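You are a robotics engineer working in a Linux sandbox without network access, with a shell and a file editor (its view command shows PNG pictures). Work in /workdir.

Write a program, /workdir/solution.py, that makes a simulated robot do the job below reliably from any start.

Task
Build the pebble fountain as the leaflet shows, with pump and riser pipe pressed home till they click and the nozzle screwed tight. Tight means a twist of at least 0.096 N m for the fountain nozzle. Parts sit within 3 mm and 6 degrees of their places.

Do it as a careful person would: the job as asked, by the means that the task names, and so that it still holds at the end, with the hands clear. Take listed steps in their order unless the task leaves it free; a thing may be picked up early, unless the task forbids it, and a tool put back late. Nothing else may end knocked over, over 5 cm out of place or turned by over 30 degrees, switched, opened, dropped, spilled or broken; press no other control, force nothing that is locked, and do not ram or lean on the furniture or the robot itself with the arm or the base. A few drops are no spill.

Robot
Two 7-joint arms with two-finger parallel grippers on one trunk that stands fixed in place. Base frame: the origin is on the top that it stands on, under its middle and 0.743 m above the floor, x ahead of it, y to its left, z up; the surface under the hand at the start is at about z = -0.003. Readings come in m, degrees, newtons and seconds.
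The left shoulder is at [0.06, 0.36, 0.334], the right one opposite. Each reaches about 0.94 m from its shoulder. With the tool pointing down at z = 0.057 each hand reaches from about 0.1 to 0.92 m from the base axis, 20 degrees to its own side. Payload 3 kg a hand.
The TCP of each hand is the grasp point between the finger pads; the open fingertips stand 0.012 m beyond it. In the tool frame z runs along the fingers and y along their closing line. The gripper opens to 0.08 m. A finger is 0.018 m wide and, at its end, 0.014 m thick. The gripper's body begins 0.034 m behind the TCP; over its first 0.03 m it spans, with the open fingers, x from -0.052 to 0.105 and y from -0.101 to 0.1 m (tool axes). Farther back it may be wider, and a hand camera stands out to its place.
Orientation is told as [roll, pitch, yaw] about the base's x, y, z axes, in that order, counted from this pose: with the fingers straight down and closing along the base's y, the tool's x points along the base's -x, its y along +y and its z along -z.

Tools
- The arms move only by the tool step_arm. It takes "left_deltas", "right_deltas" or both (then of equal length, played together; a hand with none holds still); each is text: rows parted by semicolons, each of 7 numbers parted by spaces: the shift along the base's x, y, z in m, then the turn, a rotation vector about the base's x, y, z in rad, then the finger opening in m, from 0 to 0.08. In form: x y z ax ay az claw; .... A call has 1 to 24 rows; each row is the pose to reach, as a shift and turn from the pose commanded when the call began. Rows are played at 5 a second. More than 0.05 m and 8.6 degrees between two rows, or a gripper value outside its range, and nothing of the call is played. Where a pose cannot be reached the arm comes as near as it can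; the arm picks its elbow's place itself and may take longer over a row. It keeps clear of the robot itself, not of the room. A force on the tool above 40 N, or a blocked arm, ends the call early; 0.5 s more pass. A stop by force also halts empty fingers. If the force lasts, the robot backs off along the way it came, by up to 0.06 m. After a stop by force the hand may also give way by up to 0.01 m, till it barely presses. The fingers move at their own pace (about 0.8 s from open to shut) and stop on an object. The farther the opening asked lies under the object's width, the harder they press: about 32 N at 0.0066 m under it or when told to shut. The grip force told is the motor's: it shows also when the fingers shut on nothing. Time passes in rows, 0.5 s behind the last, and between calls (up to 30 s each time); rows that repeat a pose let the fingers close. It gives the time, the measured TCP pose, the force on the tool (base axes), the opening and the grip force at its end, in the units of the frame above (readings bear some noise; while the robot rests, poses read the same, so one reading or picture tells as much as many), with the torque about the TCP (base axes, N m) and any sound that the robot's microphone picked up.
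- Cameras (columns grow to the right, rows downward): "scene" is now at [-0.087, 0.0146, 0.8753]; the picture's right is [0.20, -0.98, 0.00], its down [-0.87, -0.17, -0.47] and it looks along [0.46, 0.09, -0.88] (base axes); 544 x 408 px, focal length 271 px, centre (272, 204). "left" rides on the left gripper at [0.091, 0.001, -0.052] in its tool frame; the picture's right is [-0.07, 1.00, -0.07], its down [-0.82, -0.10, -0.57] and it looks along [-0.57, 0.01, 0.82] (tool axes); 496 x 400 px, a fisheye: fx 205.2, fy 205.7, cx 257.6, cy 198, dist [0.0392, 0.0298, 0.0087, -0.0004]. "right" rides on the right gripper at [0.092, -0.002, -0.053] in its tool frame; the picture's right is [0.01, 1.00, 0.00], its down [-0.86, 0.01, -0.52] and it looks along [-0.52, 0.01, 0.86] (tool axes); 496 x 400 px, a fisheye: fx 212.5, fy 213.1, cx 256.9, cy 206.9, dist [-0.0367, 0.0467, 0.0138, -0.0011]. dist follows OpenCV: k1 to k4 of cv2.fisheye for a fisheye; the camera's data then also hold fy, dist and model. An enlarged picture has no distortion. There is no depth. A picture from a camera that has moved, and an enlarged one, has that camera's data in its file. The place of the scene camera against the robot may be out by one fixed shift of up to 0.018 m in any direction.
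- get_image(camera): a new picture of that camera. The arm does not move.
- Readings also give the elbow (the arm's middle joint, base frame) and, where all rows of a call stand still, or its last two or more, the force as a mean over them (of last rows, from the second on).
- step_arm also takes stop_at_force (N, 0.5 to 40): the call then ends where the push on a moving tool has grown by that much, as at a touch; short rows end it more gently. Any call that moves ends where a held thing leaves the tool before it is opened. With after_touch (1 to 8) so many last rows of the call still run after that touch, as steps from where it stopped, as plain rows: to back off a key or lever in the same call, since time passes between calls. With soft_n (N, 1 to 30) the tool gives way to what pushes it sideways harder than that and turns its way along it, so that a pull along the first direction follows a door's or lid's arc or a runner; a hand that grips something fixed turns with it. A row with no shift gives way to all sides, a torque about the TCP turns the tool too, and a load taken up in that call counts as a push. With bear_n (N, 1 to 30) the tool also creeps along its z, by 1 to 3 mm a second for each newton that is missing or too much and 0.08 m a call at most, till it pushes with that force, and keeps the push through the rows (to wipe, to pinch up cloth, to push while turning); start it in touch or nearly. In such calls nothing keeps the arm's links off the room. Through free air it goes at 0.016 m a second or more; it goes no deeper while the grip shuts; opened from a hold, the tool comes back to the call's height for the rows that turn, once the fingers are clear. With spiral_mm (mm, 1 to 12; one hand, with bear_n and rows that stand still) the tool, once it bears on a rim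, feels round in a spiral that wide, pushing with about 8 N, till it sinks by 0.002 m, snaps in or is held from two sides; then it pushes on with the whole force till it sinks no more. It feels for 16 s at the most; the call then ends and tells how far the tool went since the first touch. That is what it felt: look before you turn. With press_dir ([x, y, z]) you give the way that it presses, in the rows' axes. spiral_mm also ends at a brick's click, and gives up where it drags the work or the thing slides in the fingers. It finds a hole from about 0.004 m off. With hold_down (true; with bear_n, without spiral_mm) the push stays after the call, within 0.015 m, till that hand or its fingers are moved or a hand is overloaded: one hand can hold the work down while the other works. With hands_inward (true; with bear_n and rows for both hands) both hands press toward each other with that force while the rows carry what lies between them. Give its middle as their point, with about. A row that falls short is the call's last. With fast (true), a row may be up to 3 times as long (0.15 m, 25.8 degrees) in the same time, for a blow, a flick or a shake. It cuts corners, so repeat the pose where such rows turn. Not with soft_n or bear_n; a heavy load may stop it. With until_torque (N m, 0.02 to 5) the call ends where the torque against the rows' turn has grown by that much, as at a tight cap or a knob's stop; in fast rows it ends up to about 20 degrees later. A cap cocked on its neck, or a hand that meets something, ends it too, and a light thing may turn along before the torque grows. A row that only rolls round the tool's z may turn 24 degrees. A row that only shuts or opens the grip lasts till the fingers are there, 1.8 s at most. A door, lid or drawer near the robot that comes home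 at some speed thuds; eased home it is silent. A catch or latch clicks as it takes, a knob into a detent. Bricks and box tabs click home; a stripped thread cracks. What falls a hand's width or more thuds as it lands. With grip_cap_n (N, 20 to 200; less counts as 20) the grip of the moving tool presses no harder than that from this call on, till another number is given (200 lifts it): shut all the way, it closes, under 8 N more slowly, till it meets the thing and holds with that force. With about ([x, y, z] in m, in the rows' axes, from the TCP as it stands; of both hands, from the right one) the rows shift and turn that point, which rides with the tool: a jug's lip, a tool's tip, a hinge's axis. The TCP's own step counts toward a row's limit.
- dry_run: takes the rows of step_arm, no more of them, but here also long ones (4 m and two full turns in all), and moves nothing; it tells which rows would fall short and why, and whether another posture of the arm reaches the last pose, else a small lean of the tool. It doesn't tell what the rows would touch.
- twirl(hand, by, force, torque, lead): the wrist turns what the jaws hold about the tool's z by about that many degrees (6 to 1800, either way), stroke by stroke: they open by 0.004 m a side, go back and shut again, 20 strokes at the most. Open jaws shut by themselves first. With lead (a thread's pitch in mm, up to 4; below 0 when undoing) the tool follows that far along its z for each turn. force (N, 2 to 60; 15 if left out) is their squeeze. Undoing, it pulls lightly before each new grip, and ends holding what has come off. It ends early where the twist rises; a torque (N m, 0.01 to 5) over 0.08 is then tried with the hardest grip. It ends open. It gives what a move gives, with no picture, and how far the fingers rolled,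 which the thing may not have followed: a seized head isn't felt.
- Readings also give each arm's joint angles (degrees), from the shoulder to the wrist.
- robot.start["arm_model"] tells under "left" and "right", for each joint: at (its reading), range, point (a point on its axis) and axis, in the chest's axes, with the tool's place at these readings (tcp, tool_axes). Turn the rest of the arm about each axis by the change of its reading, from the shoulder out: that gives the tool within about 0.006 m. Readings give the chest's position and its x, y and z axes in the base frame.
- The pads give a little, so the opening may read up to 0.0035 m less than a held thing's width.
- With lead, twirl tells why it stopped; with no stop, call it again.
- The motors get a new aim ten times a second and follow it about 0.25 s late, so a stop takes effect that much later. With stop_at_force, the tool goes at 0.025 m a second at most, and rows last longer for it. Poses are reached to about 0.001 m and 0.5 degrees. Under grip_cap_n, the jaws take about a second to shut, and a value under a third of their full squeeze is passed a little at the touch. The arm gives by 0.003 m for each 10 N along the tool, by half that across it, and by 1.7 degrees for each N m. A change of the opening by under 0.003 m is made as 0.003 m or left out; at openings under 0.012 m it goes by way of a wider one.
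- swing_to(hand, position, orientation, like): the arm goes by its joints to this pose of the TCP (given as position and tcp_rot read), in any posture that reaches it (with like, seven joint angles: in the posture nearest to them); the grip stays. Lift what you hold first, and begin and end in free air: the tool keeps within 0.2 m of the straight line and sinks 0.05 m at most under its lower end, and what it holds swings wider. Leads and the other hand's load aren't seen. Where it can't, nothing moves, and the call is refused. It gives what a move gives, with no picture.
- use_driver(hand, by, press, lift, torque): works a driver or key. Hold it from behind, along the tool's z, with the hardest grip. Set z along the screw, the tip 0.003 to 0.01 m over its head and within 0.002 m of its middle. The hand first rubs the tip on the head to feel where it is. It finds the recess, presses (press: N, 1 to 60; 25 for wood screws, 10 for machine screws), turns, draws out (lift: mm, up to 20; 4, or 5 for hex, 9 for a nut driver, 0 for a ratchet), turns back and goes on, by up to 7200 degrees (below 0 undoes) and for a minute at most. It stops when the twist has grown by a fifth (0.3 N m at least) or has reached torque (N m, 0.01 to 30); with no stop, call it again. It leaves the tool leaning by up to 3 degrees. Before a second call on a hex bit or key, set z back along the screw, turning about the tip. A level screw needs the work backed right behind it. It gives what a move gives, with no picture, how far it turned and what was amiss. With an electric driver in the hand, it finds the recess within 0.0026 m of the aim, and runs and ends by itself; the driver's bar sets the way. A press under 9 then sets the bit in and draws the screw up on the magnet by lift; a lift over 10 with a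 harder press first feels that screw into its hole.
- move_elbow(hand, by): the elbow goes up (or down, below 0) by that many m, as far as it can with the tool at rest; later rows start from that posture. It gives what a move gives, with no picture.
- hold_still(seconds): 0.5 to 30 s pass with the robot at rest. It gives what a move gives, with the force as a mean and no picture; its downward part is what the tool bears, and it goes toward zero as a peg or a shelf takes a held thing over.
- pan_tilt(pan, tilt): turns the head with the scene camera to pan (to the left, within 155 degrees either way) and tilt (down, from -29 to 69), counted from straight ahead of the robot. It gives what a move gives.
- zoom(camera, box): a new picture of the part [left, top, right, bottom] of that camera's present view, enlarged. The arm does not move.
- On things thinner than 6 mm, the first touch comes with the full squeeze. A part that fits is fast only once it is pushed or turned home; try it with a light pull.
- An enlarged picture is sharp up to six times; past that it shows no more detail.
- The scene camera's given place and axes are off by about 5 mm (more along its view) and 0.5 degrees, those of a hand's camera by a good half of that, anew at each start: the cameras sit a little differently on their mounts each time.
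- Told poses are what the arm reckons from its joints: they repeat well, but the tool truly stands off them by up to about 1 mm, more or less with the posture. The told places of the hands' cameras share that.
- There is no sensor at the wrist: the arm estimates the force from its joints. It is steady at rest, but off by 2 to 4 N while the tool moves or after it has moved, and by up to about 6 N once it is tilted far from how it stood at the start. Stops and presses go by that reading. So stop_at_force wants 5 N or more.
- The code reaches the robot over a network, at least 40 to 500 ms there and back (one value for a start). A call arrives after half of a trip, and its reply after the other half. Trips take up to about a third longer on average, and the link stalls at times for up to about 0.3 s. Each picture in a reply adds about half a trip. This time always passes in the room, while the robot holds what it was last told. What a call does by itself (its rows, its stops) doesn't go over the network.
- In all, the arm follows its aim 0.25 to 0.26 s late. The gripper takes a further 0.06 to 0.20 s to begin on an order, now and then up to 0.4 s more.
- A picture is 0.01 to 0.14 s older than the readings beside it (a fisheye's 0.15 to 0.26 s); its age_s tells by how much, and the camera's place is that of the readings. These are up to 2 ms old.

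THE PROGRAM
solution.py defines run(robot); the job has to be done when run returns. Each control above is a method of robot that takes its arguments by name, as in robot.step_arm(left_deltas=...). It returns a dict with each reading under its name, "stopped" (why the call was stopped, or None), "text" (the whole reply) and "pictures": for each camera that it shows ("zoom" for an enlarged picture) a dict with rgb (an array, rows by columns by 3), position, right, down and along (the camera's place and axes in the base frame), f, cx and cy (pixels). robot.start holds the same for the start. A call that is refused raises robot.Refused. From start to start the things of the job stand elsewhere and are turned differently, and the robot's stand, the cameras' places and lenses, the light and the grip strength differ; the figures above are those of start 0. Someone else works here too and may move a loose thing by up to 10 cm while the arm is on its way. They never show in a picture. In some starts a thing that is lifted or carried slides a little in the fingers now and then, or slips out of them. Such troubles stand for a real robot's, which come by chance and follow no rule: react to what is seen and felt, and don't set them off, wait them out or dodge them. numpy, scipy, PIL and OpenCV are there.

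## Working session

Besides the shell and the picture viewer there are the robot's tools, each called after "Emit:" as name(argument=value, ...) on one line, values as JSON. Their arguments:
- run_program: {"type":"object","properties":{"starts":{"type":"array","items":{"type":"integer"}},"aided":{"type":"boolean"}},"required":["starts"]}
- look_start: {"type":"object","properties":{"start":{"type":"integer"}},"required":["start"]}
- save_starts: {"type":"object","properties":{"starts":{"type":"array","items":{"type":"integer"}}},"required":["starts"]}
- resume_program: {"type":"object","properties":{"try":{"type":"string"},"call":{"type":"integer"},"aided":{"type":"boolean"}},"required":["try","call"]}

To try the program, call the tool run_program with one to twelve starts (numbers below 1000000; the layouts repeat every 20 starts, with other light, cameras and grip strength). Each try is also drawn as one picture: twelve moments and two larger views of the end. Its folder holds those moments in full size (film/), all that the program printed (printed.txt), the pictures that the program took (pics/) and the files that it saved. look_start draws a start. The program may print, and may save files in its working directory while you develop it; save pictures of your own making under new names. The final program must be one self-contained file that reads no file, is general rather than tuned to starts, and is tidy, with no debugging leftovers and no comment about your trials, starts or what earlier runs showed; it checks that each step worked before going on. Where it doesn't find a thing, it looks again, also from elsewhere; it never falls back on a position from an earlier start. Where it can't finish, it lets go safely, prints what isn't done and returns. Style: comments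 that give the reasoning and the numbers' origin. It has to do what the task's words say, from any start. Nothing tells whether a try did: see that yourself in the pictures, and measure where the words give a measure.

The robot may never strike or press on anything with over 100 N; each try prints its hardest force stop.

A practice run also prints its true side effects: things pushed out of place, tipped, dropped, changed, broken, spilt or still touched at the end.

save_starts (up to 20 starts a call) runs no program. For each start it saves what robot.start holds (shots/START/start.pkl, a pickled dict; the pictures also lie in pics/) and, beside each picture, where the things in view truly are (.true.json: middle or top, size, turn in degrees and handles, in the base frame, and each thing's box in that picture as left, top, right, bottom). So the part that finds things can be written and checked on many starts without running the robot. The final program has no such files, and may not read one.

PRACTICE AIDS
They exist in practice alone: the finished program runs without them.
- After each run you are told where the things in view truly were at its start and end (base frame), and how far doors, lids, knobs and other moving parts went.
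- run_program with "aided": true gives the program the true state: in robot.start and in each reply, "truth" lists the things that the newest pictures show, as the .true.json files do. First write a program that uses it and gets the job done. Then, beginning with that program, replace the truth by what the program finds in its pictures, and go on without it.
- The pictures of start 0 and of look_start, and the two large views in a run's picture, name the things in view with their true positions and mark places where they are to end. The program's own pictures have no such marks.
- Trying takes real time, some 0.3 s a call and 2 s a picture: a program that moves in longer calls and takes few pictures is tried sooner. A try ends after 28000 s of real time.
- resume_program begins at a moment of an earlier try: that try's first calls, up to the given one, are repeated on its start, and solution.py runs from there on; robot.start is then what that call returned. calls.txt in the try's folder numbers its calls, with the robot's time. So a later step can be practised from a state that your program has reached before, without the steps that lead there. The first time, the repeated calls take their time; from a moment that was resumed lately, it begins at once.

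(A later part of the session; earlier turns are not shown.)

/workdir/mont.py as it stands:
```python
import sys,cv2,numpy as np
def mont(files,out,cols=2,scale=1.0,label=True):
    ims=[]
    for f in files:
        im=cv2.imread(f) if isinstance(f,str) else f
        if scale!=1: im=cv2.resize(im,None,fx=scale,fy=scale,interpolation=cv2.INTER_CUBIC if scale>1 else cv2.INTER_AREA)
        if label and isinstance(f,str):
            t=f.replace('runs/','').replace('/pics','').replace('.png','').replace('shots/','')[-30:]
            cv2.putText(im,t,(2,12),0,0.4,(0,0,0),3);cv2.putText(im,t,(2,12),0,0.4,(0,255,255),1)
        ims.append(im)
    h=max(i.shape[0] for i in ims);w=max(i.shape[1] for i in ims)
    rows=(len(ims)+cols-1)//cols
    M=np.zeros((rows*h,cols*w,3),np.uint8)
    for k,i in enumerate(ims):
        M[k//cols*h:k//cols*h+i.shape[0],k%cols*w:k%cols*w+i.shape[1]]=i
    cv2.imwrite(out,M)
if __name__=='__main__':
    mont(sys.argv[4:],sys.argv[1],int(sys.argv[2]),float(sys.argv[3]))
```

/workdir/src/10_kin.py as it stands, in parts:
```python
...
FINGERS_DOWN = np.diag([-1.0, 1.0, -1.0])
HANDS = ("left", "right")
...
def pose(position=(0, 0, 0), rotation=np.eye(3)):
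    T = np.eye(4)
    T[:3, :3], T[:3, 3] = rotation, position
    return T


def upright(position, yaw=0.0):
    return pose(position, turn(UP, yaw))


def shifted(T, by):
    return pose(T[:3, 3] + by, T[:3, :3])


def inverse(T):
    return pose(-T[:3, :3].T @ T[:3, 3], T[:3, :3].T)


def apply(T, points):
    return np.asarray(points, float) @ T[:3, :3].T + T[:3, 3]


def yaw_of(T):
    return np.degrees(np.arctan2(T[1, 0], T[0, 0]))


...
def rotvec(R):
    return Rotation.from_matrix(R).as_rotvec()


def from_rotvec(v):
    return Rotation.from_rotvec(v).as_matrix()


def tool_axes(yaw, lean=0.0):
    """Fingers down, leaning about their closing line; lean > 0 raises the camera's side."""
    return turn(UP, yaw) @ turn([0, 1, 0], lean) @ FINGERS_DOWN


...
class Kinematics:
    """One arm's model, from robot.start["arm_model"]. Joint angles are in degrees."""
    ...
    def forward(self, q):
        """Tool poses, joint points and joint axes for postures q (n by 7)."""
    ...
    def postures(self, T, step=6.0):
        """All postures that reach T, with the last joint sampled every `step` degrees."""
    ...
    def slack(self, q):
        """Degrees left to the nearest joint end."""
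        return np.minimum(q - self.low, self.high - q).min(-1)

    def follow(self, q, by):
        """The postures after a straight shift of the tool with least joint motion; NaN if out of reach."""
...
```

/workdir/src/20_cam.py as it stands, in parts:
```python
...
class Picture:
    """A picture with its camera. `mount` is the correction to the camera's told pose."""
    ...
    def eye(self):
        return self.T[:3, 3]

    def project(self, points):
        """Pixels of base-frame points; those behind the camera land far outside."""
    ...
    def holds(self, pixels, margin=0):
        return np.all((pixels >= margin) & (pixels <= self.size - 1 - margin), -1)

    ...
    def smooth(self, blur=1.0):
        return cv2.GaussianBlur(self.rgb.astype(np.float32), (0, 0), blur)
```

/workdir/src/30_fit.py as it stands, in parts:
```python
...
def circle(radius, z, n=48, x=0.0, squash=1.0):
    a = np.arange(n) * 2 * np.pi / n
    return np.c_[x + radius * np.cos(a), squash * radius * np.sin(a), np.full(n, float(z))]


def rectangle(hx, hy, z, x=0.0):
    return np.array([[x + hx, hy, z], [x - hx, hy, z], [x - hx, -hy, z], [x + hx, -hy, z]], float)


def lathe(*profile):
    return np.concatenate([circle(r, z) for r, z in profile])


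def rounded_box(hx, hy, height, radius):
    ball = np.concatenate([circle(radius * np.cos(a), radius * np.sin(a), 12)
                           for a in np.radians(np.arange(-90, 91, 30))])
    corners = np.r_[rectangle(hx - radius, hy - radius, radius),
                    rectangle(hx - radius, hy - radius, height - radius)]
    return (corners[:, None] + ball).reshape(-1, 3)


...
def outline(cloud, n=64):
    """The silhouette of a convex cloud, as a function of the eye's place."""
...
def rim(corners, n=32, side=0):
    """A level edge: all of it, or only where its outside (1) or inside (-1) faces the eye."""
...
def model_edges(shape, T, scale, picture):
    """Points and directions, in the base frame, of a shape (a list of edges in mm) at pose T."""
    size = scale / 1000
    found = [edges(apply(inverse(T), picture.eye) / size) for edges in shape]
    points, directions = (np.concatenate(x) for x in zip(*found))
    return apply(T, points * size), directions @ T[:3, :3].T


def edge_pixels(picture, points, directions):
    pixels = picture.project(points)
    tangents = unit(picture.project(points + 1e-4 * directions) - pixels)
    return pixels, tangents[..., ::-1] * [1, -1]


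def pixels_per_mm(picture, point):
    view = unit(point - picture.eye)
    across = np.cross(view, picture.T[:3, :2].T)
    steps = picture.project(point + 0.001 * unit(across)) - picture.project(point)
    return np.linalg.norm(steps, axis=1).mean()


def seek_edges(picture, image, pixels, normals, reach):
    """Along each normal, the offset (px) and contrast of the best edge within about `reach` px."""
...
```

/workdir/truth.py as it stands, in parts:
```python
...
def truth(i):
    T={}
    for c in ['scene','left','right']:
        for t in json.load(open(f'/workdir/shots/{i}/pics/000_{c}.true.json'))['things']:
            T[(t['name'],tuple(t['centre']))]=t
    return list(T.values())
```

View /workdir/start0/pics/000_scene.png

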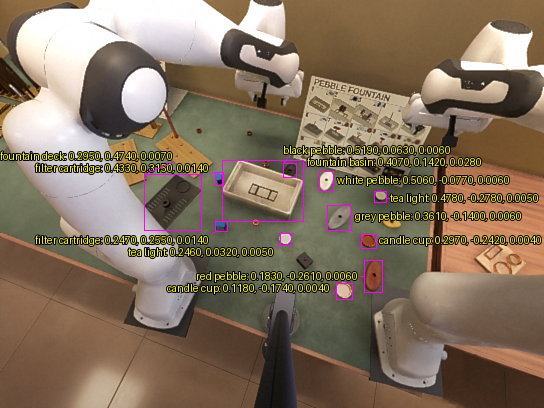

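View /workdir/tmp/m20.png

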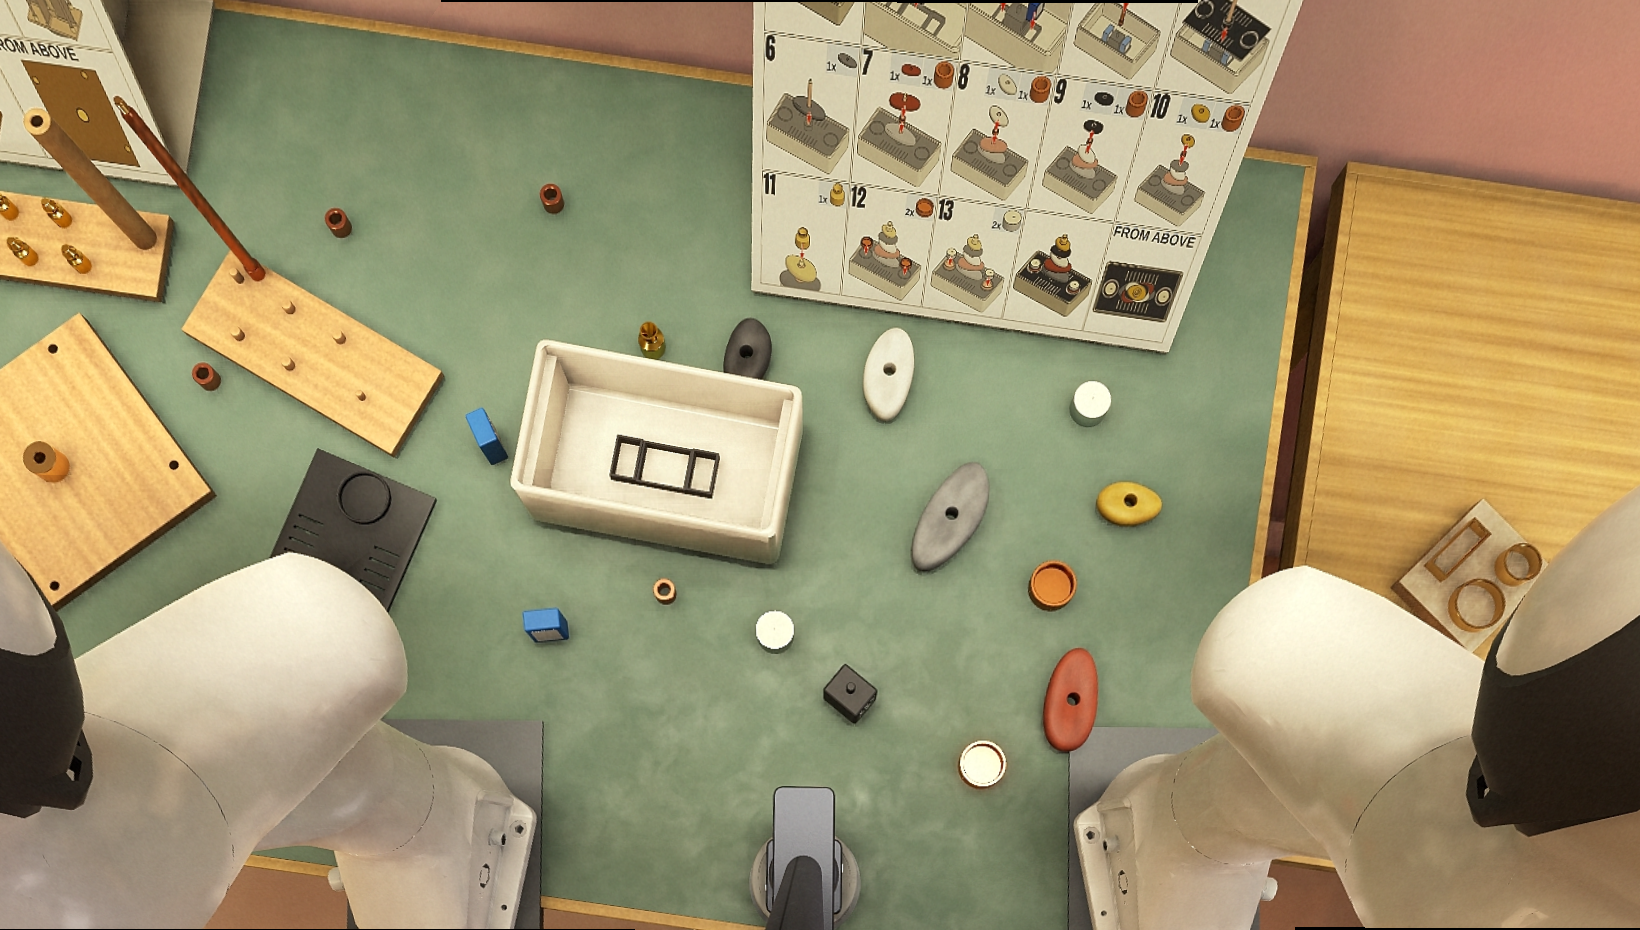

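```bash
cd /workdir && ls tmp && cat truth.py && python3 -c "
import json,glob
for f in sorted(glob.glob('shots/0/pics/*.true.json')):
    d=json.load(open(f)); print(f, type(d))
    for t in (d if isinstance(d,list) else d.get('things',d)): print(t)
" | cut -c1-260 | head -60
```

```text
a.png
b.png
leaf.png
m20.pkl
m20.png
m21.png
m22.png
m23.png
m24.png
m25.png
m26.png
m27.png
m28.png
m29.png
m30.png
m31.png
import json
def truth(i):
    T={}
    for c in ['scene','left','right']:
        for t in json.load(open(f'/workdir/shots/{i}/pics/000_{c}.true.json'))['things']:
            T[(t['name'],tuple(t['centre']))]=t
    return list(T.values())
shots/0/pics/000_left.true.json <class 'dict'>
{'name': 'fountain basin', 'centre': [0.407, 0.142, 0.028], 'size': [0.251, 0.145, 0.062], 'yaw': -100.0, 'tilt': 0, 'foot_top_z': [-0.003, 0.059], 'box': [56, -55, 373, 84]}
{'name': 'filter cartridge', 'centre': [0.433, 0.315, 0.014], 'size': [0.019, 0.035, 0.033], 'yaw': -65.0, 'tilt': 0, 'foot_top_z': [-0.003, 0.03], 'box': [337, -18, 378, 27]}
{'name': 'filter cartridge', 'centre': [0.247, 0.255, 0.014], 'size': [0.019, 0.035, 0.033], 'yaw': 7.0, 'tilt': 0, 'foot_top_z': [-0.003, 0.03]}
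{'name': 'fountain deck', 'centre': [0.295, 0.474, 0.007], 'size': [0.234, 0.128, 0.019], 'yaw': -22.0, 'tilt': 0, 'foot_top_z': [-0.003, 0.017], 'box': [379, -47, 488, 41]}
{'name': 'candle cup', 'centre': [0.118, -0.174, 0.004], 'size': [0.045, 0.045, 0.013], 'yaw': -132.0, 'tilt': 0, 'foot_top_z': [-0.003, 0.01]}
{'name': 'tea light', 'centre': [0.478, -0.278, 0.005], 'size': [0.037, 0.037, 0.015], 'yaw': -15.0, 'tilt': 0, 'foot_top_z': [-0.003, 0.013], 'box': [4, 96, 18, 122]}
{'name': 'candle cup', 'centre': [0.297, -0.242, 0.004], 'size': [0.045, 0.045, 0.013], 'yaw': 72.0, 'tilt': 0, 'foot_top_z': [-0.003, 0.01]}
{'name': 'tea light', 'centre': [0.246, 0.032, 0.005], 'size': [0.037, 0.037, 0.015], 'yaw': 12.0, 'tilt': 0, 'foot_top_z': [-0.003, 0.013]}
{'name': 'grey pebble', 'centre': [0.361, -0.14, 0.006], 'size': [0.116, 0.051, 0.017], 'yaw': 149.0, 'tilt': 0, 'foot_top_z': [-0.003, 0.015], 'box': [18, -21, 65, 59]}
{'name': 'spacer ring', 'centre': [0.495, 0.598, 0.003], 'size': [0.021, 0.021, 0.012], 'yaw': -51.0, 'tilt': 0, 'foot_top_z': [-0.003, 0.009], 'box': [470, 64, 488, 85]}
{'name': 'red pebble', 'centre': [0.183, -0.261, 0.006], 'size': [0.1, 0.049, 0.017], 'yaw': -8.0, 'tilt': 0, 'foot_top_z': [-0.003, 0.015]}
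{'name': 'spacer ring', 'centre': [0.652, 0.47, 0.003], 'size': [0.021, 0.021, 0.012], 'yaw': 73.0, 'tilt': 0, 'foot_top_z': [-0.003, 0.009], 'box': [408, 144, 421, 157]}
{'name': 'white pebble', 'centre': [0.506, -0.077, 0.006], 'size': [0.087, 0.046, 0.016], 'yaw': 171.0, 'tilt': 0, 'foot_top_z': [-0.003, 0.014], 'box': [61, 56, 111, 129]}
{'name': 'spacer ring', 'centre': [0.679, 0.259, 0.003], 'size': [0.021, 0.021, 0.012], 'yaw': 88.0, 'tilt': 0, 'foot_top_z': [-0.003, 0.009], 'box': [304, 163, 318, 178]}
{'name': 'black pebble', 'centre': [0.519, 0.063, 0.006], 'size': [0.073, 0.042, 0.016], 'yaw': -14.0, 'tilt': 0, 'foot_top_z': [-0.003, 0.014], 'box': [151, 51, 191, 112]}
{'name': 'spacer ring', 'centre': [0.287, 0.141, 0.003], 'size': [0.021, 0.021, 0.012], 'yaw': -160.0, 'tilt': 0, 'foot_top_z': [-0.003, 0.009]}
shots/0/pics/000_right.true.json <class 'dict'>
{'name': 'fountain basin', 'centre': [0.407, 0.142, 0.028], 'size': [0.251, 0.145, 0.062], 'yaw': -100.0, 'tilt': 0, 'foot_top_z': [-0.003, 0.059], 'box': [401, 32, 510, 170]}
{'name': 'filter cartridge', 'centre': [0.433, 0.315, 0.014], 'size': [0.019, 0.035, 0.033], 'yaw': -65.0, 'tilt': 0, 'foot_top_z': [-0.003, 0.03]}
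{'name': 'filter cartridge', 'centre': [0.247, 0.255, 0.014], 'size': [0.019, 0.035, 0.033], 'yaw': 7.0, 'tilt': 0, 'foot_top_z': [-0.003, 0.03]}
{'name': 'fountain deck', 'centre': [0.295, 0.474, 0.007], 'size': [0.234, 0.128, 0.019], 'yaw': -22.0, 'tilt': 0, 'foot_top_z': [-0.003, 0.017]}
{'name': 'candle cup', 'centre': [0.118, -0.174, 0.004], 'size': [0.045, 0.045, 0.013], 'yaw': -132.0, 'tilt': 0, 'foot_top_z': [-0.003, 0.01]}
{'name': 'tea light', 'centre': [0.478, -0.278, 0.005], 'size': [0.037, 0.037, 0.015], 'yaw': -15.0, 'tilt': 0, 'foot_top_z': [-0.003, 0.013], 'box': [271, 109, 296, 133]}
{'name': 'candle cup', 'centre': [0.297, -0.242, 0.004], 'size': [0.045, 0.045, 0.013], 'yaw': 72.0, 'tilt': 0, 'foot_top_z': [-0.003, 0.01], 'box': [293, -4, 330, 31]}
{'name': 'tea light', 'centre': [0.246, 0.032, 0.005], 'size': [0.037, 0.037, 0.015], 'yaw': 12.0, 'tilt': 0, 'foot_top_z': [-0.003, 0.013], 'box': [433, 1, 473, 43]}
{'name': 'grey pebble', 'centre': [0.361, -0.14, 0.006], 'size': [0.116, 0.051, 0.017], 'yaw': 149.0, 'tilt': 0, 'foot_top_z': [-0.003, 0.015], 'box': [335, 24, 407, 102]}
{'name': 'spacer ring', 'centre': [0.495, 0.598, 0.003], 'size': [0.021, 0.021, 0.012], 'yaw': -51.0, 'tilt': 0, 'foot_top_z': [-0.003, 0.009]}
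{'name': 'red pebble', 'centre': [0.183, -0.261, 0.006], 'size': [0.1, 0.049, 0.017], 'yaw': -8.0, 'tilt': 0, 'foot_top_z': [-0.003, 0.015], 'box': [282, -48, 319, -23]}
{'name': 'spacer ring', 'centre': [0.652, 0.47, 0.003], 'size': [0.021, 0.021, 0.012], 'yaw': 73.0, 'tilt': 0, 'foot_top_z': [-0.003, 0.009], 'box': [494, 208, 501, 216]}
{'name': 'white pebble', 'centre': [0.506, -0.077, 0.006], 'size': [0.087, 0.046, 0.016], 'yaw': 171.0, 'tilt': 0, 'foot_top_z': [-0.003, 0.014], 'box': [369, 120, 403, 170]}
{'name': 'spacer ring', 'centre': [0.679, 0.259, 0.003], 'size': [0.021, 0.021, 0.012], 'yaw': 88.0, 'tilt': 0, 'foot_top_z': [-0.003, 0.009], 'box': [454, 216, 462, 225]}
{'name': 'black pebble', 'centre': [0.519, 0.063, 0.006], 'size': [0.073, 0.042, 0.016], 'yaw': -14.0, 'tilt': 0, 'foot_top_z': [-0.003, 0.014], 'box': [420, 141, 448, 179]}
{'name': 'spacer ring', 'centre': [0.287, 0.141, 0.003], 'size': [0.021, 0.021, 0.012], 'yaw': -160.0, 'tilt': 0, 'foot_top_z': [-0.003, 0.009], 'box': [475, 49, 491, 70]}
shots/0/pics/000_scene.true.json <class 'dict'>
{'name': 'fountain basin', 'centre': [0.407, 0.142, 0.028], 'size': [0.251, 0.145, 0.062], 'yaw': -100.0, 'tilt': 0, 'foot_top_z': [-0.003, 0.059], 'box': [222, 160, 303, 221]}
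{'name': 'filter cartridge', 'centre': [0.433, 0.315, 0.014], 'size': [0.019, 0.035, 0.033], 'yaw': -65.0, 'tilt': 0, 'foot_top_z': [-0.003, 0.03], 'box': [215, 172, 223, 185]}
{'name': 'filter cartridge', 'centre': [0.247, 0.255, 0.014], 'size': [0.019, 0.035, 0.033], 'yaw': 7.0, 'tilt': 0, 'foot_top_z': [-0.003, 0.03], 'box': [215, 221, 227, 231]}
{'name': 'fountain deck', 'centre': [0.295, 0.474, 0.007], 'size': [0.234, 0.128, 0.019], 'yaw': -22.0, 'tilt': 0, 'foot_top_z': [-0.003, 0.017], 'box': [144, 174, 201, 230]}
{'name': 'candle cup', 'centre': [0.118, -0.174, 0.004], 'size': [0.045, 0.045, 0.013], 'yaw': -132.0, 'tilt': 0, 'foot_top_z': [-0.003, 0.01], 'box': [336, 283, 352, 299]}
{'name': 'tea light', 'centre': [0.478, -0.278, 0.005], 'size': [0.037, 0.037, 0.015], 'yaw': -15.0, 'tilt': 0, 'foot_top_z': [-0.003, 0.013], 'box': [374, 191, 386, 202]}
{'name': 'candle cup', 'centre': [0.297, -0.242, 0.004], 'size': [0.045, 0.045, 0.013], 'yaw': 72.0, 'tilt': 0, 'foot_top_z': [-0.003, 0.01], 'box': [361, 234, 376, 248]}
{'name': 'tea light', 'centre': [0.246, 0.032, 0.005], 'size': [0.037, 0.037, 0.015], 'yaw': 12.0, 'tilt': 0, 'foot_top_z': [-0.003, 0.013], 'box': [280, 233, 291, 245]}
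{'name': 'grey pebble', 'centre': [0.361, -0.14, 0.006], 'size': [0.116, 0.051, 0.017], 'yaw': 149.0, 'tilt': 0, 'foot_top_z': [-0.003, 0.015], 'box': [327, 205, 351, 230]}
{'name': 'spacer ring', 'centre': [0.495, 0.598, 0.003], 'size': [0.021, 0.021, 0.012], 'yaw': -51.0, 'tilt': 0, 'foot_top_z': [-0.003, 0.009]}
{'name': 'red pebble', 'centre': [0.183, -0.261, 0.006], 'size': [0.1, 0.049, 0.017], 'yaw': -8.0, 'tilt': 0, 'foot_top_z': [-0.003, 0.015], 'box': [364, 260, 382, 292]}
{'name': 'spacer ring', 'centre': [0.652, 0.47, 0.003], 'size': [0.021, 0.021, 0.012], 'yaw': 73.0, 'tilt': 0, 'foot_top_z': [-0.003, 0.009]}
{'name': 'white pebble', 'centre': [0.506, -0.077, 0.006], 'size': [0.087, 0.046, 0.016], 'yaw': 171.0, 'tilt': 0, 'foot_top_z': [-0.003, 0.014], 'box': [319, 171, 333, 191]}
{'name': 'spacer ring', 'centre': [0.679, 0.259, 0.003], 'size': [0.021, 0.021, 0.012], 'yaw': 88.0, 'tilt': 0, 'foot_top_z': [-0.003, 0.009]}
{'name': 'black pebble', 'centre': [0.519, 0.063, 0.006], 'size': [0.073, 0.042, 0.016], 'yaw': -14.0, 'tilt': 0, 'foot_top_z': [-0.003, 0.014], 'box': [283, 163, 296, 177]}
{'name': 'spacer ring', 'centre': [0.287, 0.141, 0.003], 'size': [0.021, 0.021, 0.012], 'yaw': -160.0, 'tilt': 0, 'foot_top_z': [-0.003, 0.009]}
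```

View /workdir/tmp/leaf.png

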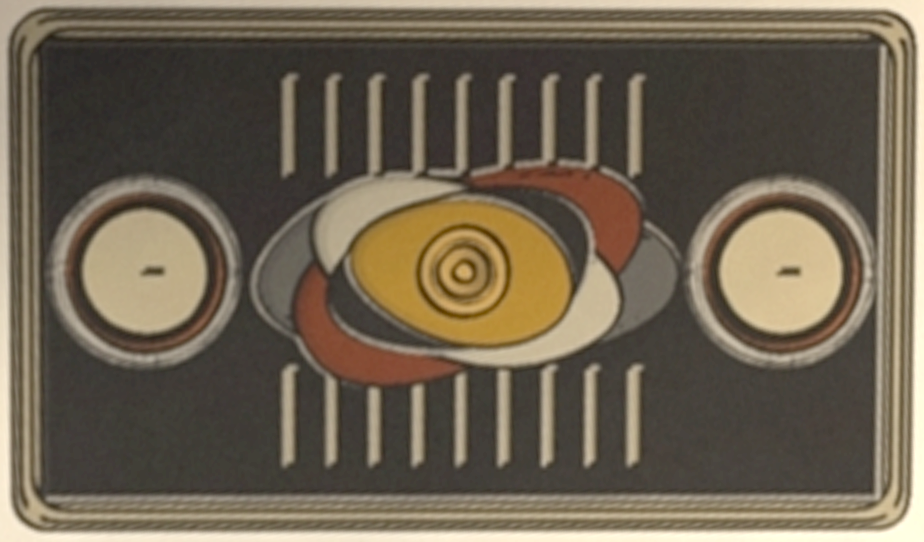

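```bash
cd /workdir && cat t4.py | cut -c1-400; python3 -c "
from truth import truth
for i in range(20):
    T=truth(i)
    print(i,[ (t['name'],t['tilt']) for t in T if t['tilt']], [(t['centre'][:2],t['yaw']) for t in T if 'basin' in t['name'] or 'deck' in t['name']])
"; ls runs/009_start20; sed -n 1,12p runs/009_start20/calls.txt | cut -c1-200
```

```text
exec(open('dims.py').read())
m=pickle.load(open('tmp/m20.pkl','rb'))
def tri(name,obs):
    A=np.zeros((3,3));b=np.zeros(3)
    for j,u,v in obs:
        p=Picture(D[name][j][0],M(m));uv=495-np.array([u%397,v%397])/.8
        d=p.T[:3,:3]@unit(np.r_[(uv-p.centre)/p.focal,1]);N=np.eye(3)-np.outer(d,d);A+=N;b+=N@p.eye
    return np.linalg.solve(A,b)*1000
P=tri('pipe',[(0,672,956),(6,1072,923)]);N=tri('nozzle',[(1,217,561),(2,605,505)]);print(P,N)
noz=dict(name='nozzle',idx=[0,1,2,4],build=lambda r,h,rt,ht,ri:[outline(lathe((r-.5,0),(r,.5),(r,h))),rim(circle(rt,ht)),rim(circle(ri,ht))],p=[N[0],N[1],-3,0,12.6,13.5,8.6,N[2]+3,7.2])
tip=dict(name='pipe',idx=range(0,15,3),build=lambda r,R,h,r2:[outline(lathe((r,-8),(r,-1),(r2,0))),outline(lathe((R,-60),(R,-h-2),(R-1.2,-h)))],p=[*P,0,3.9,5.8,9.7,3.1])
foot=dict(name='pipe',idx=range(1,15,3),build=lambda r,h:[outline(lathe((r,0),(r,h)))],p=[P[0],P[1],6.5,0,7.7,12])
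_,i6=measure([noz,tip,foot],m,False,(1.5,1,.6,.4,.3))
def peb(a,b,h,n):
    t=np.arange(48)*2*np.pi/48;c,s=np.cos(t),np.sin(t);base=np.c_[a*np.sign(c)*abs(c)**(2/n),b*np.sign(s)*abs(s)**(2/n)]
    return np.concatenate([np.c_[base*np.cos(e)**.6,np.full(48,h/2+h/2*np.sin(e))] for e in np.radians(np.arange(-75,76,15))])
PB=[('grey',361,-140,149,58,25.5,17.4),('white',506,-77,171,43.5,23,16.4),('black',519,63,-14,36.5,21,16.4),('yellow',379,-317,85,31,19.5,15.5)]
its=[dict(name=n,idx=[0,1] if n in('grey','white') else [0],build=lambda a,b,h,e,r,hz:[outline(peb(a,b,h,e)),rim(circle(r,hz))],p=[x,y,-3,w,a,b,h,2,6.6,h],sig=[3,3,1e-4,5,2,2,1e-4,1,1,1]) for n,x,y,w,a,b,h in PB]
_,i7=measure(its,m,False,(1.5,1,.6))
bs=dict(name='basin',idx=[1,3,5,9,11,13,15,17,19,21,23,25],build=lambda a,b,h,r:[outline(rounded_box(a,b,h,r),120)],p=[406.9,142,-3,-99.9,125.5,72.5,62,4])
_,i8=measure([bs],m,False,(2,1.5,1,.6))
ims=[i6[1],i6[4],i6[6],i6[11],i7[0],i7[1],i7[2],i7[5],i8[8],i8[10],rect('basin',21,m,[406.87,142.04,-99.85],58.9,150,.6),rect('deck',0,m,[294.2,473.4,-22.2],3,125,.5)]
mont(ims,'tmp/a.png',4,.8)
0 [] [([0.407, 0.142], -100.0), ([0.295, 0.474], -22.0)]
1 [] [([0.375, 0.143], -98.0), ([0.208, 0.479], -91.0)]
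2 [] [([0.367, -0.01], -91.0), ([0.235, 0.338], -102.0)]
3 [] [([0.393, -0.2], -86.0), ([0.174, 0.204], 13.0)]
4 [] [([0.227, 0.113], 5.0), ([0.21, 0.339], -77.0)]
5 [] [([0.384, 0.085], -107.0), ([0.255, 0.391], 174.0)]
6 [] [([0.374, 0.134], -96.0), ([0.264, 0.456], 17.0)]
7 [] [([0.375, 0.102], -88.0), ([0.347, 0.456], -88.0)]
8 [] [([0.41, 0.115], -106.0), ([0.237, 0.52], 81.0)]
9 [] [([0.406, 0.021], -105.0), ([0.325, 0.361], 100.0)]
10 [] [([0.336, 0.132], -81.0), ([0.224, 0.416], 100.0)]
11 [] [([0.314, 0.058], -92.0), ([0.281, 0.336], -89.0)]
12 [] [([0.325, 0.124], -90.0), ([0.244, 0.393], -88.0)]
13 [] [([0.337, 0.098], -79.0), ([0.222, 0.373], -85.0)]
14 [] [([0.361, 0.104], -98.0), ([0.347, 0.399], -98.0)]
15 [] [([0.423, -0.178], 178.0), ([0.22, 0.12], 24.0)]
16 [] [([0.33, -0.063], -80.0), ([0.221, 0.176], 174.0)]
17 [] [([0.443, 0.139], 167.0), ([0.378, 0.431], -85.0)]
18 [] [([0.369, 0.103], -101.0), ([0.315, 0.423], -104.0)]
19 [] [([0.402, 0.095], -98.0), ([0.366, 0.378], -112.0)]
calls.txt
dims.pkl
film
film.png
pics
printed.txt
solution.py
1 1.3 s step_arm
2 3.6 s swing_to
3 4.8 s step_arm
4 6.7 s swing_to
5 9.5 s step_arm
6 10.0 s zoom
7 10.7 s zoom
8 13.0 s step_arm
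9 16.1 s swing_to
10 19.1 s step_arm
11 19.5 s zoom
12 20.2 s zoom
```

```bash
cd /workdir && cat >> src/30_fit.py <<'EOF'


def nudged(T, by):
    """T shifted by by[:3] (mm) and turned about its own origin by by[3:6] (degrees)."""
    return pose(T[:3, 3] + by[:3] / 1000, from_rotvec(np.radians(by[3:6])) @ T[:3, :3])


def doubt(across=0.0, height=0.0, tilt=0.0, yaw=0.0, size=0.0, mount=(0.0, 0.0)):
    """How far a first guess may be out: mm, degrees and percent; the mount in mm and degrees."""
    return np.r_[across, across, height, tilt, tilt, yaw, size, np.repeat(mount, 3)] + 1e-5


class Fit:
    """A shape laid onto the edges in some pictures, by robust least squares.

    `reach` (mm) is how far from the first guess edges are sought; it narrows round by round.
    `support` is the share of the shape's visible edges that the pictures then bear out.
    """

    def __init__(self, shape, pictures, T, scale, sigma, reach=3.0):
        self.shape, self.pictures = shape, pictures
        images = [picture.smooth() for picture in pictures]
        cameras = [picture.T for picture in pictures]
        x = np.zeros(len(sigma))
        reaches = np.r_[reach, np.geomspace(reach, 0.3, 2 + int(2.5 * np.log(reach / 0.3))), 0.3]
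        for k, reach in enumerate(np.r_[reaches, 0.3]):
            self.T, self.scale = nudged(T, x), scale * (1 + x[6] / 100)
            for picture, camera in zip(pictures, cameras):
                picture.T = camera @ nudged(np.eye(4), x[7:])
            parts = [self.equations(*pair, reach) for pair in zip(pictures, images)]
            J, miss, contrast = (np.concatenate(column) for column in zip(*parts))
            if k == len(reaches):
                break
            step = np.zeros(len(x))
            for spread in (4.0, 2.0, 1.0, 1.0):
                weight = (contrast / (contrast + 0.05)) ** 2 / (spread + (miss - J @ step) ** 2)
                normal = J.T @ (weight[:, None] * J) + np.diag(sigma ** -2.0)
                step = np.linalg.solve(normal, J.T @ (weight * miss) - x / sigma**2)
            x += step
        self.moved = x
        self.count = len(miss)
        self.support = np.sum((abs(miss) < 2.5) & (contrast > 0.03)) / max(self.count, 20)

    def equations(self, picture, image, reach):
        """For each edge point: how the unknowns move it, how far off it lies, and its contrast."""
        points, directions = model_edges(self.shape, self.T, self.scale, picture)
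        pixels, normals = edge_pixels(picture, points, directions)
        seen = picture.shows(points)
        if not seen.any():
            return np.zeros((0, 13)), np.zeros(0), np.zeros(0)
        points, pixels, normals = points[seen], pixels[seen], normals[seen]
        reach = max(1.5, reach * pixels_per_mm(picture, points.mean(0)))
        miss, contrast = seek_edges(picture, image, pixels, normals, reach)
        moved = picture.project(points[:, None] + 1e-4 * np.eye(3)) - pixels[:, None]
        slope = 10 * np.sum(moved * normals[:, None], 2)  # px for each mm of shift
        arm, ray, axes = 1000 * (points - self.T[:3, 3]), 1000 * (points - picture.eye), picture.T[:3, :3]
        J = np.c_[slope, np.radians(np.cross(arm, slope)), np.sum(arm * slope, 1) / 100,
                  -slope @ axes, -np.radians(np.cross(ray, slope)) @ axes]
        return J / (0.3 * reach), miss / (0.3 * reach), contrast
EOF
cat > exp_common.py <<'EOF'

import pickle,time
np.set_printoptions(suppress=True,precision=2,linewidth=200)
Picture.shows=lambda s,P:s.holds(s.project(P),4)
def peb(a,b,h):
    return np.concatenate([circle(a*np.cos(e)**.6,h/2+h/2*np.sin(e),squash=b/a) for e in np.radians(np.arange(-75,76,15))])
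SH=dict(
 pump=[outline(rounded_box(21.25,17.4,29,2.8)),outline(lathe((4.3,29),(4.3,37.7),(3.4,38.7)),24)],
 filter=[outline(rounded_box(9.65,17.4,32.9,1.9))],
 ring=[outline(lathe((10.6,0),(10.6,11.6))),rim(circle(6.3,11.6))],
 nozzle=[outline(lathe((12,0),(12.5,.5),(12.5,13.3))),rim(circle(8.7,23.3)),rim(circle(7.2,23.3))],
 cup=[outline(lathe((22.55,0),(22.55,12.6))),rim(circle(19.2,12.6))],
 light=[outline(lathe((18.4,0),(18.4,15.4))),rim(circle(18.4,15.4),32,1)],
 tip=[outline(lathe((3.8,165),(3.8,172),(3.1,173))),outline(lathe((5.8,110),(5.8,161.8),(4.6,163.8)))],
 pipe=[outline(lathe((3.8,165),(3.8,172),(3.1,173)),24),outline(lathe((5.8,12),(5.8,161.8),(4.6,163.8))),outline(lathe((7.65,0),(7.65,11.7)),32)],
 deck=[outline(np.r_[rectangle(117.3,64.2,0),rectangle(117.3,64.2,3.9)],100),outline(lathe((14.4,3.9),(14.4,19.3)),32),rim(circle(6.3,19.3))],
 bays=[outline(np.r_[rectangle(50.8,20.8,9.5),rectangle(50.8,20.8,18.1)])]+[rim(rectangle(h,17.9,z,x),32,s) for h,x,t in((21.75,0,15.3),(10.2,37.7,18.1),(10.2,-37.7,18.1)) for z,s in((9.5,-1),(t,1))],
)
for n,d in dict(grey=(58,25.5,17.4),red=(50,24.5,17.4),white=(43.5,23,16.4),black=(36.5,21,16.4),yellow=(31,19.5,15.5)).items(): SH[n]=[outline(peb(*d)),rim(circle(6.4,d[2]))]
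def draw(fit,gamma=.6):
    out=[]
    for pic in fit.pictures:
        im=(255*(pic.rgb[:,:,::-1]/255.)**gamma).astype(np.uint8)
        P,_=model_edges(fit.shape,fit.T,fit.scale,pic)
        for u in pic.project(P)[pic.shows(P)]: cv2.circle(im,tuple((u*16).round().astype(int)),20,(255,0,255),-1,cv2.LINE_AA,4)
        out.append(im[::-1,::-1].copy())
    return out
class X:
    def __init__(s,robot,h='left'):
        s.r=robot;s.h=h;s.last=robot.start
        st=robot.start if 'arm_model' in robot.start else pickle.load(open('/workdir/tmp/start20.pkl','rb'))
        if robot.start['clock']<.01: pickle.dump(dict(st),open('/workdir/tmp/start20.pkl','wb'))
        else: st=pickle.load(open('/workdir/tmp/start20.pkl','rb'))
        s.K={k:Kinematics(st,k) for k in HANDS};s.k=s.K[h]
        s.cam=Picture(st['pictures'][h]);s.mnt=inverse(s.tool(st))@s.cam.told
        s.M=nudged(np.eye(4),np.array([0.87,1.13,2.26,.23,.21,-.17]))
        s.aim=s.tool();s.claw=0 if s.last[h+'_gripper_force']>5 else s.last[h+'_gripper_width'];s.n=0;s.log=[]
    def tool(s,L=None):
        L=L or s.last
        return pose(L[s.h+'_position'],Rotation.from_euler('xyz',L[s.h+'_tcp_rot'],degrees=True).as_matrix()@FINGERS_DOWN)
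    def show(s,tag):
        L=s.last;h=s.h
        known=('clock','position','tcp_rot','contact_force','wrist_torque','gripper_width','gripper_force','joint angles','elbow','chest axes','head pan, tilt','text','pictures','truth','stopped','right_mean force')
        print(tag,'t',L['clock'],np.array(L[h+'_position'])*1000,L[h+'_tcp_rot'],'F',L[h+'_contact_force'],'T',L[h+'_wrist_torque'],'w',L[h+'_gripper_width'],L[h+'_gripper_force'],L['stopped'] or '',{k:v for k,v in L.items() if not k.endswith(known)})
    def go(s,T=None,claw=None,step=.045,hold=0,**kw):
        if T is None:T=s.aim
        if claw is not None:s.claw=claw
        while True:
            d=T[:3,3]-s.aim[:3,3];w=rotvec(T[:3,:3]@s.aim[:3,:3].T)
            n=int(max(1,np.ceil(np.linalg.norm(d)/step),np.ceil(np.degrees(np.linalg.norm(w))/8)));m=min(24-hold,n)
            rows=[np.r_[d*j/n,w*j/n,s.claw] for j in range(1,m+1)];rows+=[rows[-1]]*hold*(m==n)
            s.last=s.r.step_arm(**{s.h+'_deltas':';'.join(' '.join('%.5f'%v for v in r) for r in rows)},**kw)
            s.aim=pose(s.aim[:3,3]+d*m/n,from_rotvec(w*m/n)@s.aim[:3,:3])
            if s.last['stopped'] or 'bear_n' in kw or 'soft_n' in kw: s.aim=s.tool()
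            if s.last['stopped'] or m==n: break
        if s.last['stopped'] and not kw: s.show('STOP')
    def by(s,d,**kw): s.go(shifted(s.aim,d),**kw)
    def exact(s,T):
        s.go(T,hold=3,step=.02)
        for i in range(4):
            E=s.tool();e=np.r_[(T[:3,3]-E[:3,3])*1000,np.degrees(rotvec(T[:3,:3]@E[:3,:3].T))]
            print('  err',e)
            if abs(e[:3]).max()<.2 and abs(e[3:]).max()<.15:break
            s.go(nudged(s.aim,.6*e),hold=2)
    def swingq(s,h,q):
        T=s.K[h].forward(q)[0][0]
        s.last=s.r.swing_to(hand=h,position=T[:3,3].tolist(),orientation=Rotation.from_matrix(T[:3,:3]@FINGERS_DOWN).as_euler('xyz',degrees=True).tolist(),like=[float(v) for v in q])
        s.aim=s.tool()
    def travel(s,T,low=.08,top=.33):
        k=s.k;up=max(0,top-T[2,3]);q=k.postures(T)
        if not len(q): raise Exception('no posture')
        q2=k.follow(q,[0,0,up]);q3=k.follow(q,[0,0,-low]); sl=np.nan_to_num(np.min([k.slack(q),k.slack(q2),k.slack(q3)],0),nan=-99)
        i=np.argmax(np.minimum(sl,15)-.02*abs(q-k.at)[:,:6].sum(1))
        if sl[i]<4: raise Exception('no slack')
        s.by([0,0,max(0,top-s.aim[2,3])]);s.swingq(s.h,q2[i]);s.go(T,hold=4)
    def pic(s,P=None,size=None,tag=None):
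        if P is None: d=s.r.get_image(camera=s.h)['pictures'][s.h]
        else:
            s.cam.T=s.tool()@s.mnt;u,v=s.cam.project(P);z=size/np.linalg.norm(P-s.cam.eye)*s.cam.focal[0]/2
            d=s.r.zoom(camera=s.h,box=[int(max(0,u-z)),int(max(0,v-z)),int(min(496,u+z)),int(min(400,v+z))])['pictures']['zoom']
        s.log.append((tag,d,s.tool(),s.last[s.h+'_gripper_width']));pickle.dump(s.log,open('log.pkl','wb'))
        if tag: cv2.imwrite(tag+'.png',np.array(d['rgb'])[::-1,::-1,::-1])
        return Picture(d,s.M,s.tool())
    def scene(s,P,size,tag):
        c=Picture(s.r.get_image(camera='scene')['pictures']['scene']);u,v=c.project(P);z=size/np.linalg.norm(P-c.eye)*c.focal[0]/2
        cv2.imwrite(tag+'.png',np.array(s.r.zoom(camera='scene',box=[int(u-z),int(v-z),int(u+z),int(v+z)])['pictures']['zoom']['rgb'])[:,:,::-1])
    def see(s,name,T,size,sig,tag,reach=3,zc=.008):
        f=Fit(SH[name],[s.pic(apply(T,[0,0,zc]),size)],T,1,sig,reach);cv2.imwrite(tag+'.png',draw(f)[0])
        print('  fit',tag,f.T[:3,3]*1000,round(yaw_of(f.T),2),f.moved[:6],round(f.support,2));return f.T
    def pick(s,name,T,yaw,lean,zg,size,opening,turnable=True,off=(0,0)):
        # yaw relative to part
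        G=pose([*off,zg],tool_axes(yaw,lean))
        s.claw=opening
        s.travel(shifted(T@G,[0,0,.06]),.06)
        T=s.see(name,T,size,doubt(5,.2,0,10*turnable),name+'_0',zc=zg)
        s.go(T@G,step=.02,hold=2);s.go(claw=0,hold=6);s.show('grip')
        H=inverse(s.tool())@T
        s.by([0,0,.04],hold=4,step=.02);s.show('lift')
        T2=s.see(name,s.tool()@H,size,doubt(2,.5,1,3*turnable),name+'_1',zc=zg)
        return inverse(s.tool())@T2
BASIN=upright([.40687,.14204,-.003],-99.85)
def at(x,z,yaw=0): return BASIN@upright([x/1000,0,z/1000],yaw)
EOF
cat > exp.sh <<'EOF'
#!/bin/sh
cat src/10_kin.py src/20_cam.py src/30_fit.py exp_common.py "$1" > solution.py
EOF
chmod +x exp.sh
cat > t5.py <<'EOF'
for f in ('src/10_kin.py','src/20_cam.py','src/30_fit.py','exp_common.py'): exec(open(f).read())
from mont import mont
D=pickle.load(open('runs/009_start20/dims.pkl','rb'))
M=nudged(np.eye(4),np.array([0.87,1.13,2.26,.23,.21,-.17]))
ims=[]
for y in (45,135):
  for j in range(len(D['pump'])):
    t=time.time();f=Fit(SH['pump'],[Picture(D['pump'][j][0],M)],upright([.1846,-.042,-.003],y),1,doubt(5,.2,0,10));print(f.T[:3,3]*1000,yaw_of(f.T),f.support,time.time()-t);ims+=draw(f)
for j in range(0,len(D['basin']),2):
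    f=Fit(SH['bays'],[Picture(D['basin'][j][0],M)],BASIN,1,doubt(5,.2,0,10),1.5);print(f.T[:3,3]*1000,yaw_of(f.T),f.support)
mont(ims,'tmp/a.png',5,.6)
EOF
python3 t5.py
```

```text
[184.71 -42.11  -2.83] 51.16611673351479 0.9545454545454546 0.01817631721496582
[184.81 -42.13  -2.96] 51.20430597791376 0.9318181818181818 0.016156673431396484
[184.66 -42.02  -2.88] 51.186210055623654 0.8636363636363636 0.01695418357849121
[184.62 -42.18  -2.72] 51.29494355677551 0.9431818181818182 0.016720056533813477
[184.73 -42.12  -2.52] 51.1598145672275 0.9886363636363636 0.015986204147338867
[184.63 -42.08  -3.02] 127.07687666384633 0.375 0.015561103820800781
[184.98 -42.11  -3.08] 127.41308013335436 0.42045454545454547 0.01584792137145996
[182.41 -42.88  -3.1 ] 130.39265793750837 0.26136363636363635 0.016440629959106445
[183.24 -40.05  -2.99] 145.39118346891263 0.4090909090909091 0.016105175018310547
[184.73 -42.1   -2.88] 126.48717247023855 0.3522727272727273 0.016170740127563477
[406.86 142.07  -2.86] -99.80917416960914 0.93125
[406.85 142.16  -3.25] -99.82357328662917 0.725
[406.97 142.1   -2.82] -99.82643211229635 0.79375
[407.62 141.67  -2.97] -99.62367705956491 0.10625
[406.87 141.76  -2.93] -99.82387578072155 0.93125
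[406.82 142.04  -3.01] -99.82801238231784 0.9875
[406.93 142.03  -3.04] -99.8036168300326 0.95625
[406.8  142.02  -3.19] -99.7811526641114 0.80625
[406.98 142.03  -3.01] -99.84186443164705 0.7625
[406.78 141.59  -3.42] -99.80381258279326 0.925
[406.87 142.09  -3.23] -99.81857812016013 1.0
[406.77 141.97  -3.16] -99.85070555741636 0.825
[406.88 142.19  -3.15] -99.77759918986618 0.83125
```

```bash
cd /workdir && cat > e1.py <<'EOF'
def run(robot):
    x=X(robot)
    robot.step_arm(right_deltas='0 0 .04 0 0 0 .08;0 0 .08 0 0 0 .08;0 0 .12 0 0 0 .08');x.swingq('right',[-35,-35,0,130,0,85,0])
    H=x.pick('pump',upright([.1847,-.0421,-.003],51.2),0,0,.023,.09,.055)
    x.pic(tag='pump_held')
    G=at(0,9.5,180)@inverse(H)
    x.travel(shifted(G,[0,0,.04]),.04)
    x.pic(tag='pump_over')
    x.see('pump',x.tool()@H,.09,doubt(2,.5,1,3),'pump_2',zc=.02)
    x.exact(shifted(G,[0,0,.011]));x.show('over')
    x.go(shifted(G,[0,0,-.004]),step=.002,stop_at_force=6);x.show('touch');print(G[:3,3]*1000);print(x.last['text'])
    x.go(hold=10,bear_n=28);x.show('press');print(x.last['text'])
    x.go(hold=3);x.show('rest')
    x.by([0,0,.004],step=.001,stop_at_force=6);x.show('pull')
    x.go(claw=.05,hold=4);x.by([0,0,.06],hold=4);x.see('pump',at(0,9.5),.09,doubt(1,1,1,1),'pump_3',zc=.02)
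    for P,yaw,side in (([.433,.315,-.003],-65,1),([.247,.255,-.003],7,-1)):
        H=x.pick('filter',upright(P,yaw),0,0,.026,.09,.055)
        G=at(37.7*side,9.5,180)@inverse(H)
        x.travel(shifted(G,[0,0,.04]),.04)
        x.exact(shifted(G,[0,0,.011]));x.show('over')
        x.go(shifted(G,[0,0,-.004]),step=.002,stop_at_force=6);x.show('touch');print(G[:3,3]*1000)
        x.go(claw=.05,hold=4);x.by([0,0,.06],hold=4)
    x.pic(tag='done')
    # pipe
    T=upright([.5965,.558,.0066]);G=pose([0,0,.155],tool_axes(20));x.claw=.04
    x.travel(shifted(T@G,[0,0,.05]),.05,.36)
    T=x.see('tip',T,.06,doubt(3,.3),'tip_0',zc=.16)
    x.go(T@G,step=.02,hold=2);x.go(claw=0,hold=6);x.show('grip')
    H=inverse(x.tool())@T
    x.by([0,0,.04],hold=4,step=.005);x.show('lift');x.pic(tag='pipe_held')
    T=x.see('pipe',x.tool()@H,.14,doubt(2,.3,1),'pipe_1',zc=.06);H=inverse(x.tool())@T
    print(H)
    G=upright(at(0,38.5)[:3,3],-20)@inverse(H)
    x.travel(shifted(G,[0,0,.04]),.04,.36)
    x.exact(shifted(G,[0,0,.013]));x.pic(at(0,45)[:3,3],.08,'pipe_over')
    x.go(shifted(G,[0,0,-.004]),step=.002,stop_at_force=6);x.show('touch');print(G[:3,3]*1000)
    x.go(hold=10,bear_n=28);x.show('press');print(x.last['text'])
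    x.by([0,0,.004],step=.001,stop_at_force=6);x.show('pull')
    x.go(claw=.04,hold=4);x.by([0,0,.05],hold=4);x.see('tip',at(0,38.5),.06,doubt(2,2,.1),'tip_3',zc=.16)
    x.pic(tag='done2')
EOF
./exp.sh e1.py
```

```text
(no output)
```

Emit:
run_program(starts=[20], aided=true)

```text
start 20: the program crashed; ended at 23 s after 13 calls; force stops 0; side effects: tf pump is still touched; picture: runs/010_start20/film.png
truly, at the start (base frame, m): fountain basin middle [0.407, 0.142, 0.028], turned -100.0 degrees; filter cartridge middle [0.433, 0.315, 0.014], turned -65.0 degrees; filter cartridge middle [0.247, 0.255, 0.014], turned 7.0 degrees; fountain deck middle [0.295, 0.474, 0.007], turned -22.0 degrees; candle cup middle [0.118, -0.174, 0.004], turned -132.0 degrees; tea light middle [0.478, -0.278, 0.005], turned -15.0 degrees; candle cup middle [0.297, -0.242, 0.004], turned 72.0 degrees; tea light middle [0.246, 0.032, 0.005], turned 12.0 degrees; grey pebble middle [0.361, -0.14, 0.006], turned 149.0 degrees; spacer ring middle [0.495, 0.598, 0.003], turned -51.0 degrees; red pebble middle [0.183, -0.261, 0.006], turned -8.0 degrees; spacer ring middle [0.652, 0.47, 0.003], turned 73.0 degrees; white pebble middle [0.506, -0.077, 0.006], turned 171.0 degrees; spacer ring middle [0.679, 0.259, 0.003], turned 88.0 degrees; black pebble middle [0.519, 0.063, 0.006], turned -14.0 degrees; spacer ring middle [0.287, 0.141, 0.003], turned -160.0 degrees
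truly, at the end (base frame, m): fountain basin middle [0.407, 0.142, 0.028], turned -100.0 degrees; filter cartridge middle [0.433, 0.315, 0.014], turned -65.0 degrees; filter cartridge middle [0.247, 0.255, 0.014], turned 7.0 degrees; fountain deck middle [0.295, 0.474, 0.007], turned -22.0 degrees; candle cup middle [0.118, -0.174, 0.004], turned -132.0 degrees; tea light middle [0.478, -0.278, 0.005], turned -15.0 degrees; candle cup middle [0.297, -0.242, 0.004], turned 72.0 degrees; tea light middle [0.246, 0.032, 0.005], turned 12.0 degrees; grey pebble middle [0.361, -0.14, 0.006], turned 149.0 degrees; red pebble middle [0.183, -0.261, 0.006], turned -8.0 degrees; white pebble middle [0.506, -0.077, 0.006], turned 171.0 degrees; spacer ring middle [0.679, 0.259, 0.003], turned 88.0 degrees; black pebble middle [0.519, 0.063, 0.006], turned -14.0 degrees; spacer ring middle [0.287, 0.141, 0.003], turned -160.0 degrees; yellow pebble middle [0.379, -0.317, 0.005], turned 85.0 degrees; fountain pump middle [0.184, -0.042, 0.326], turned -129.0 degrees
  fit pump_0 [184.79 -41.84  -2.8 ] 51.12 [ 0.09  0.26  0.2   0.   -0.   -0.08] 0.89
grip t 16.2 [184.5 -42.6  20.4] [0.1, 0.0, 51.1] F [0.1, 0.3, 2.6] T [-0.09, 0.0, 0.17] w 0.0348 40.0  {'left_mean force': [0.09, 0.34, 2.73], "left joints allow a turn about the tool's z of": [300.0, 0.0]}
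lift t 18.4 [184.5 -42.3  60.1] [0.1, 0.0, 51.0] F [-0.1, -1.0, 0.0] T [0.22, 0.06, 0.05] w 0.0348 41.0  {'left_mean force': [-0.15, -1.0, 0.38], "left joints allow a turn about the tool's z of": [320.0, -40.0]}
  fit pump_1 [184.92 -41.62  36.99] 51.17 [ 0.13 -0.07  0.09 -0.12  0.11  0.15] 0.77
Traceback (most recent call last):
  File "solution.py", line 485, in run
    x.travel(shifted(G,[0,0,.04]),.04)
    ~~~~~~~~^^^^^^^^^^^^^^^^^^^^^^^^^^
  File "solution.py", line 451, in travel
    s.by([0,0,max(0,top-s.aim[2,3])]);s.swingq(s.h,q2[i]);s.go(T,hold=4)
                                      ~~~~~~~~^^^^^^^^^^^
  File "solution.py", line 443, in swingq
    s.last=s.r.swing_to(hand=h,position=T[:3,3].tolist(),orientation=Rotation.from_matrix(T[:3,:3]@FINGERS_DOWN).as_euler('xyz',degrees=True).tolist(),like=[float(v) for v in q])
           ~~~~~~~~~~~~^^^^^^^^^^^^^^^^^^^^^^^^^^^^^^^^^^^^^^^^^^^^^^^^^^^^^^^^^^^^^^^^^^^^^^^^^^^^^^^^^^^^^^^^^^^^^^^^^^^^^^^^^^^^^^^^^^^^^^^^^^^^^^^^^^^^^^^^^^^^^^^^^^^^^^^^^^^
Refused: it found no way there; nothing moved
```

```bash
cd /workdir && python3 mont.py tmp/a.png 3 0.4 tmp/m2[0-9].png tmp/m3[01].png; python3 mont.py tmp/b.png 3 1 runs/010_start20/pump_*.png
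```

```text
(no output)
```

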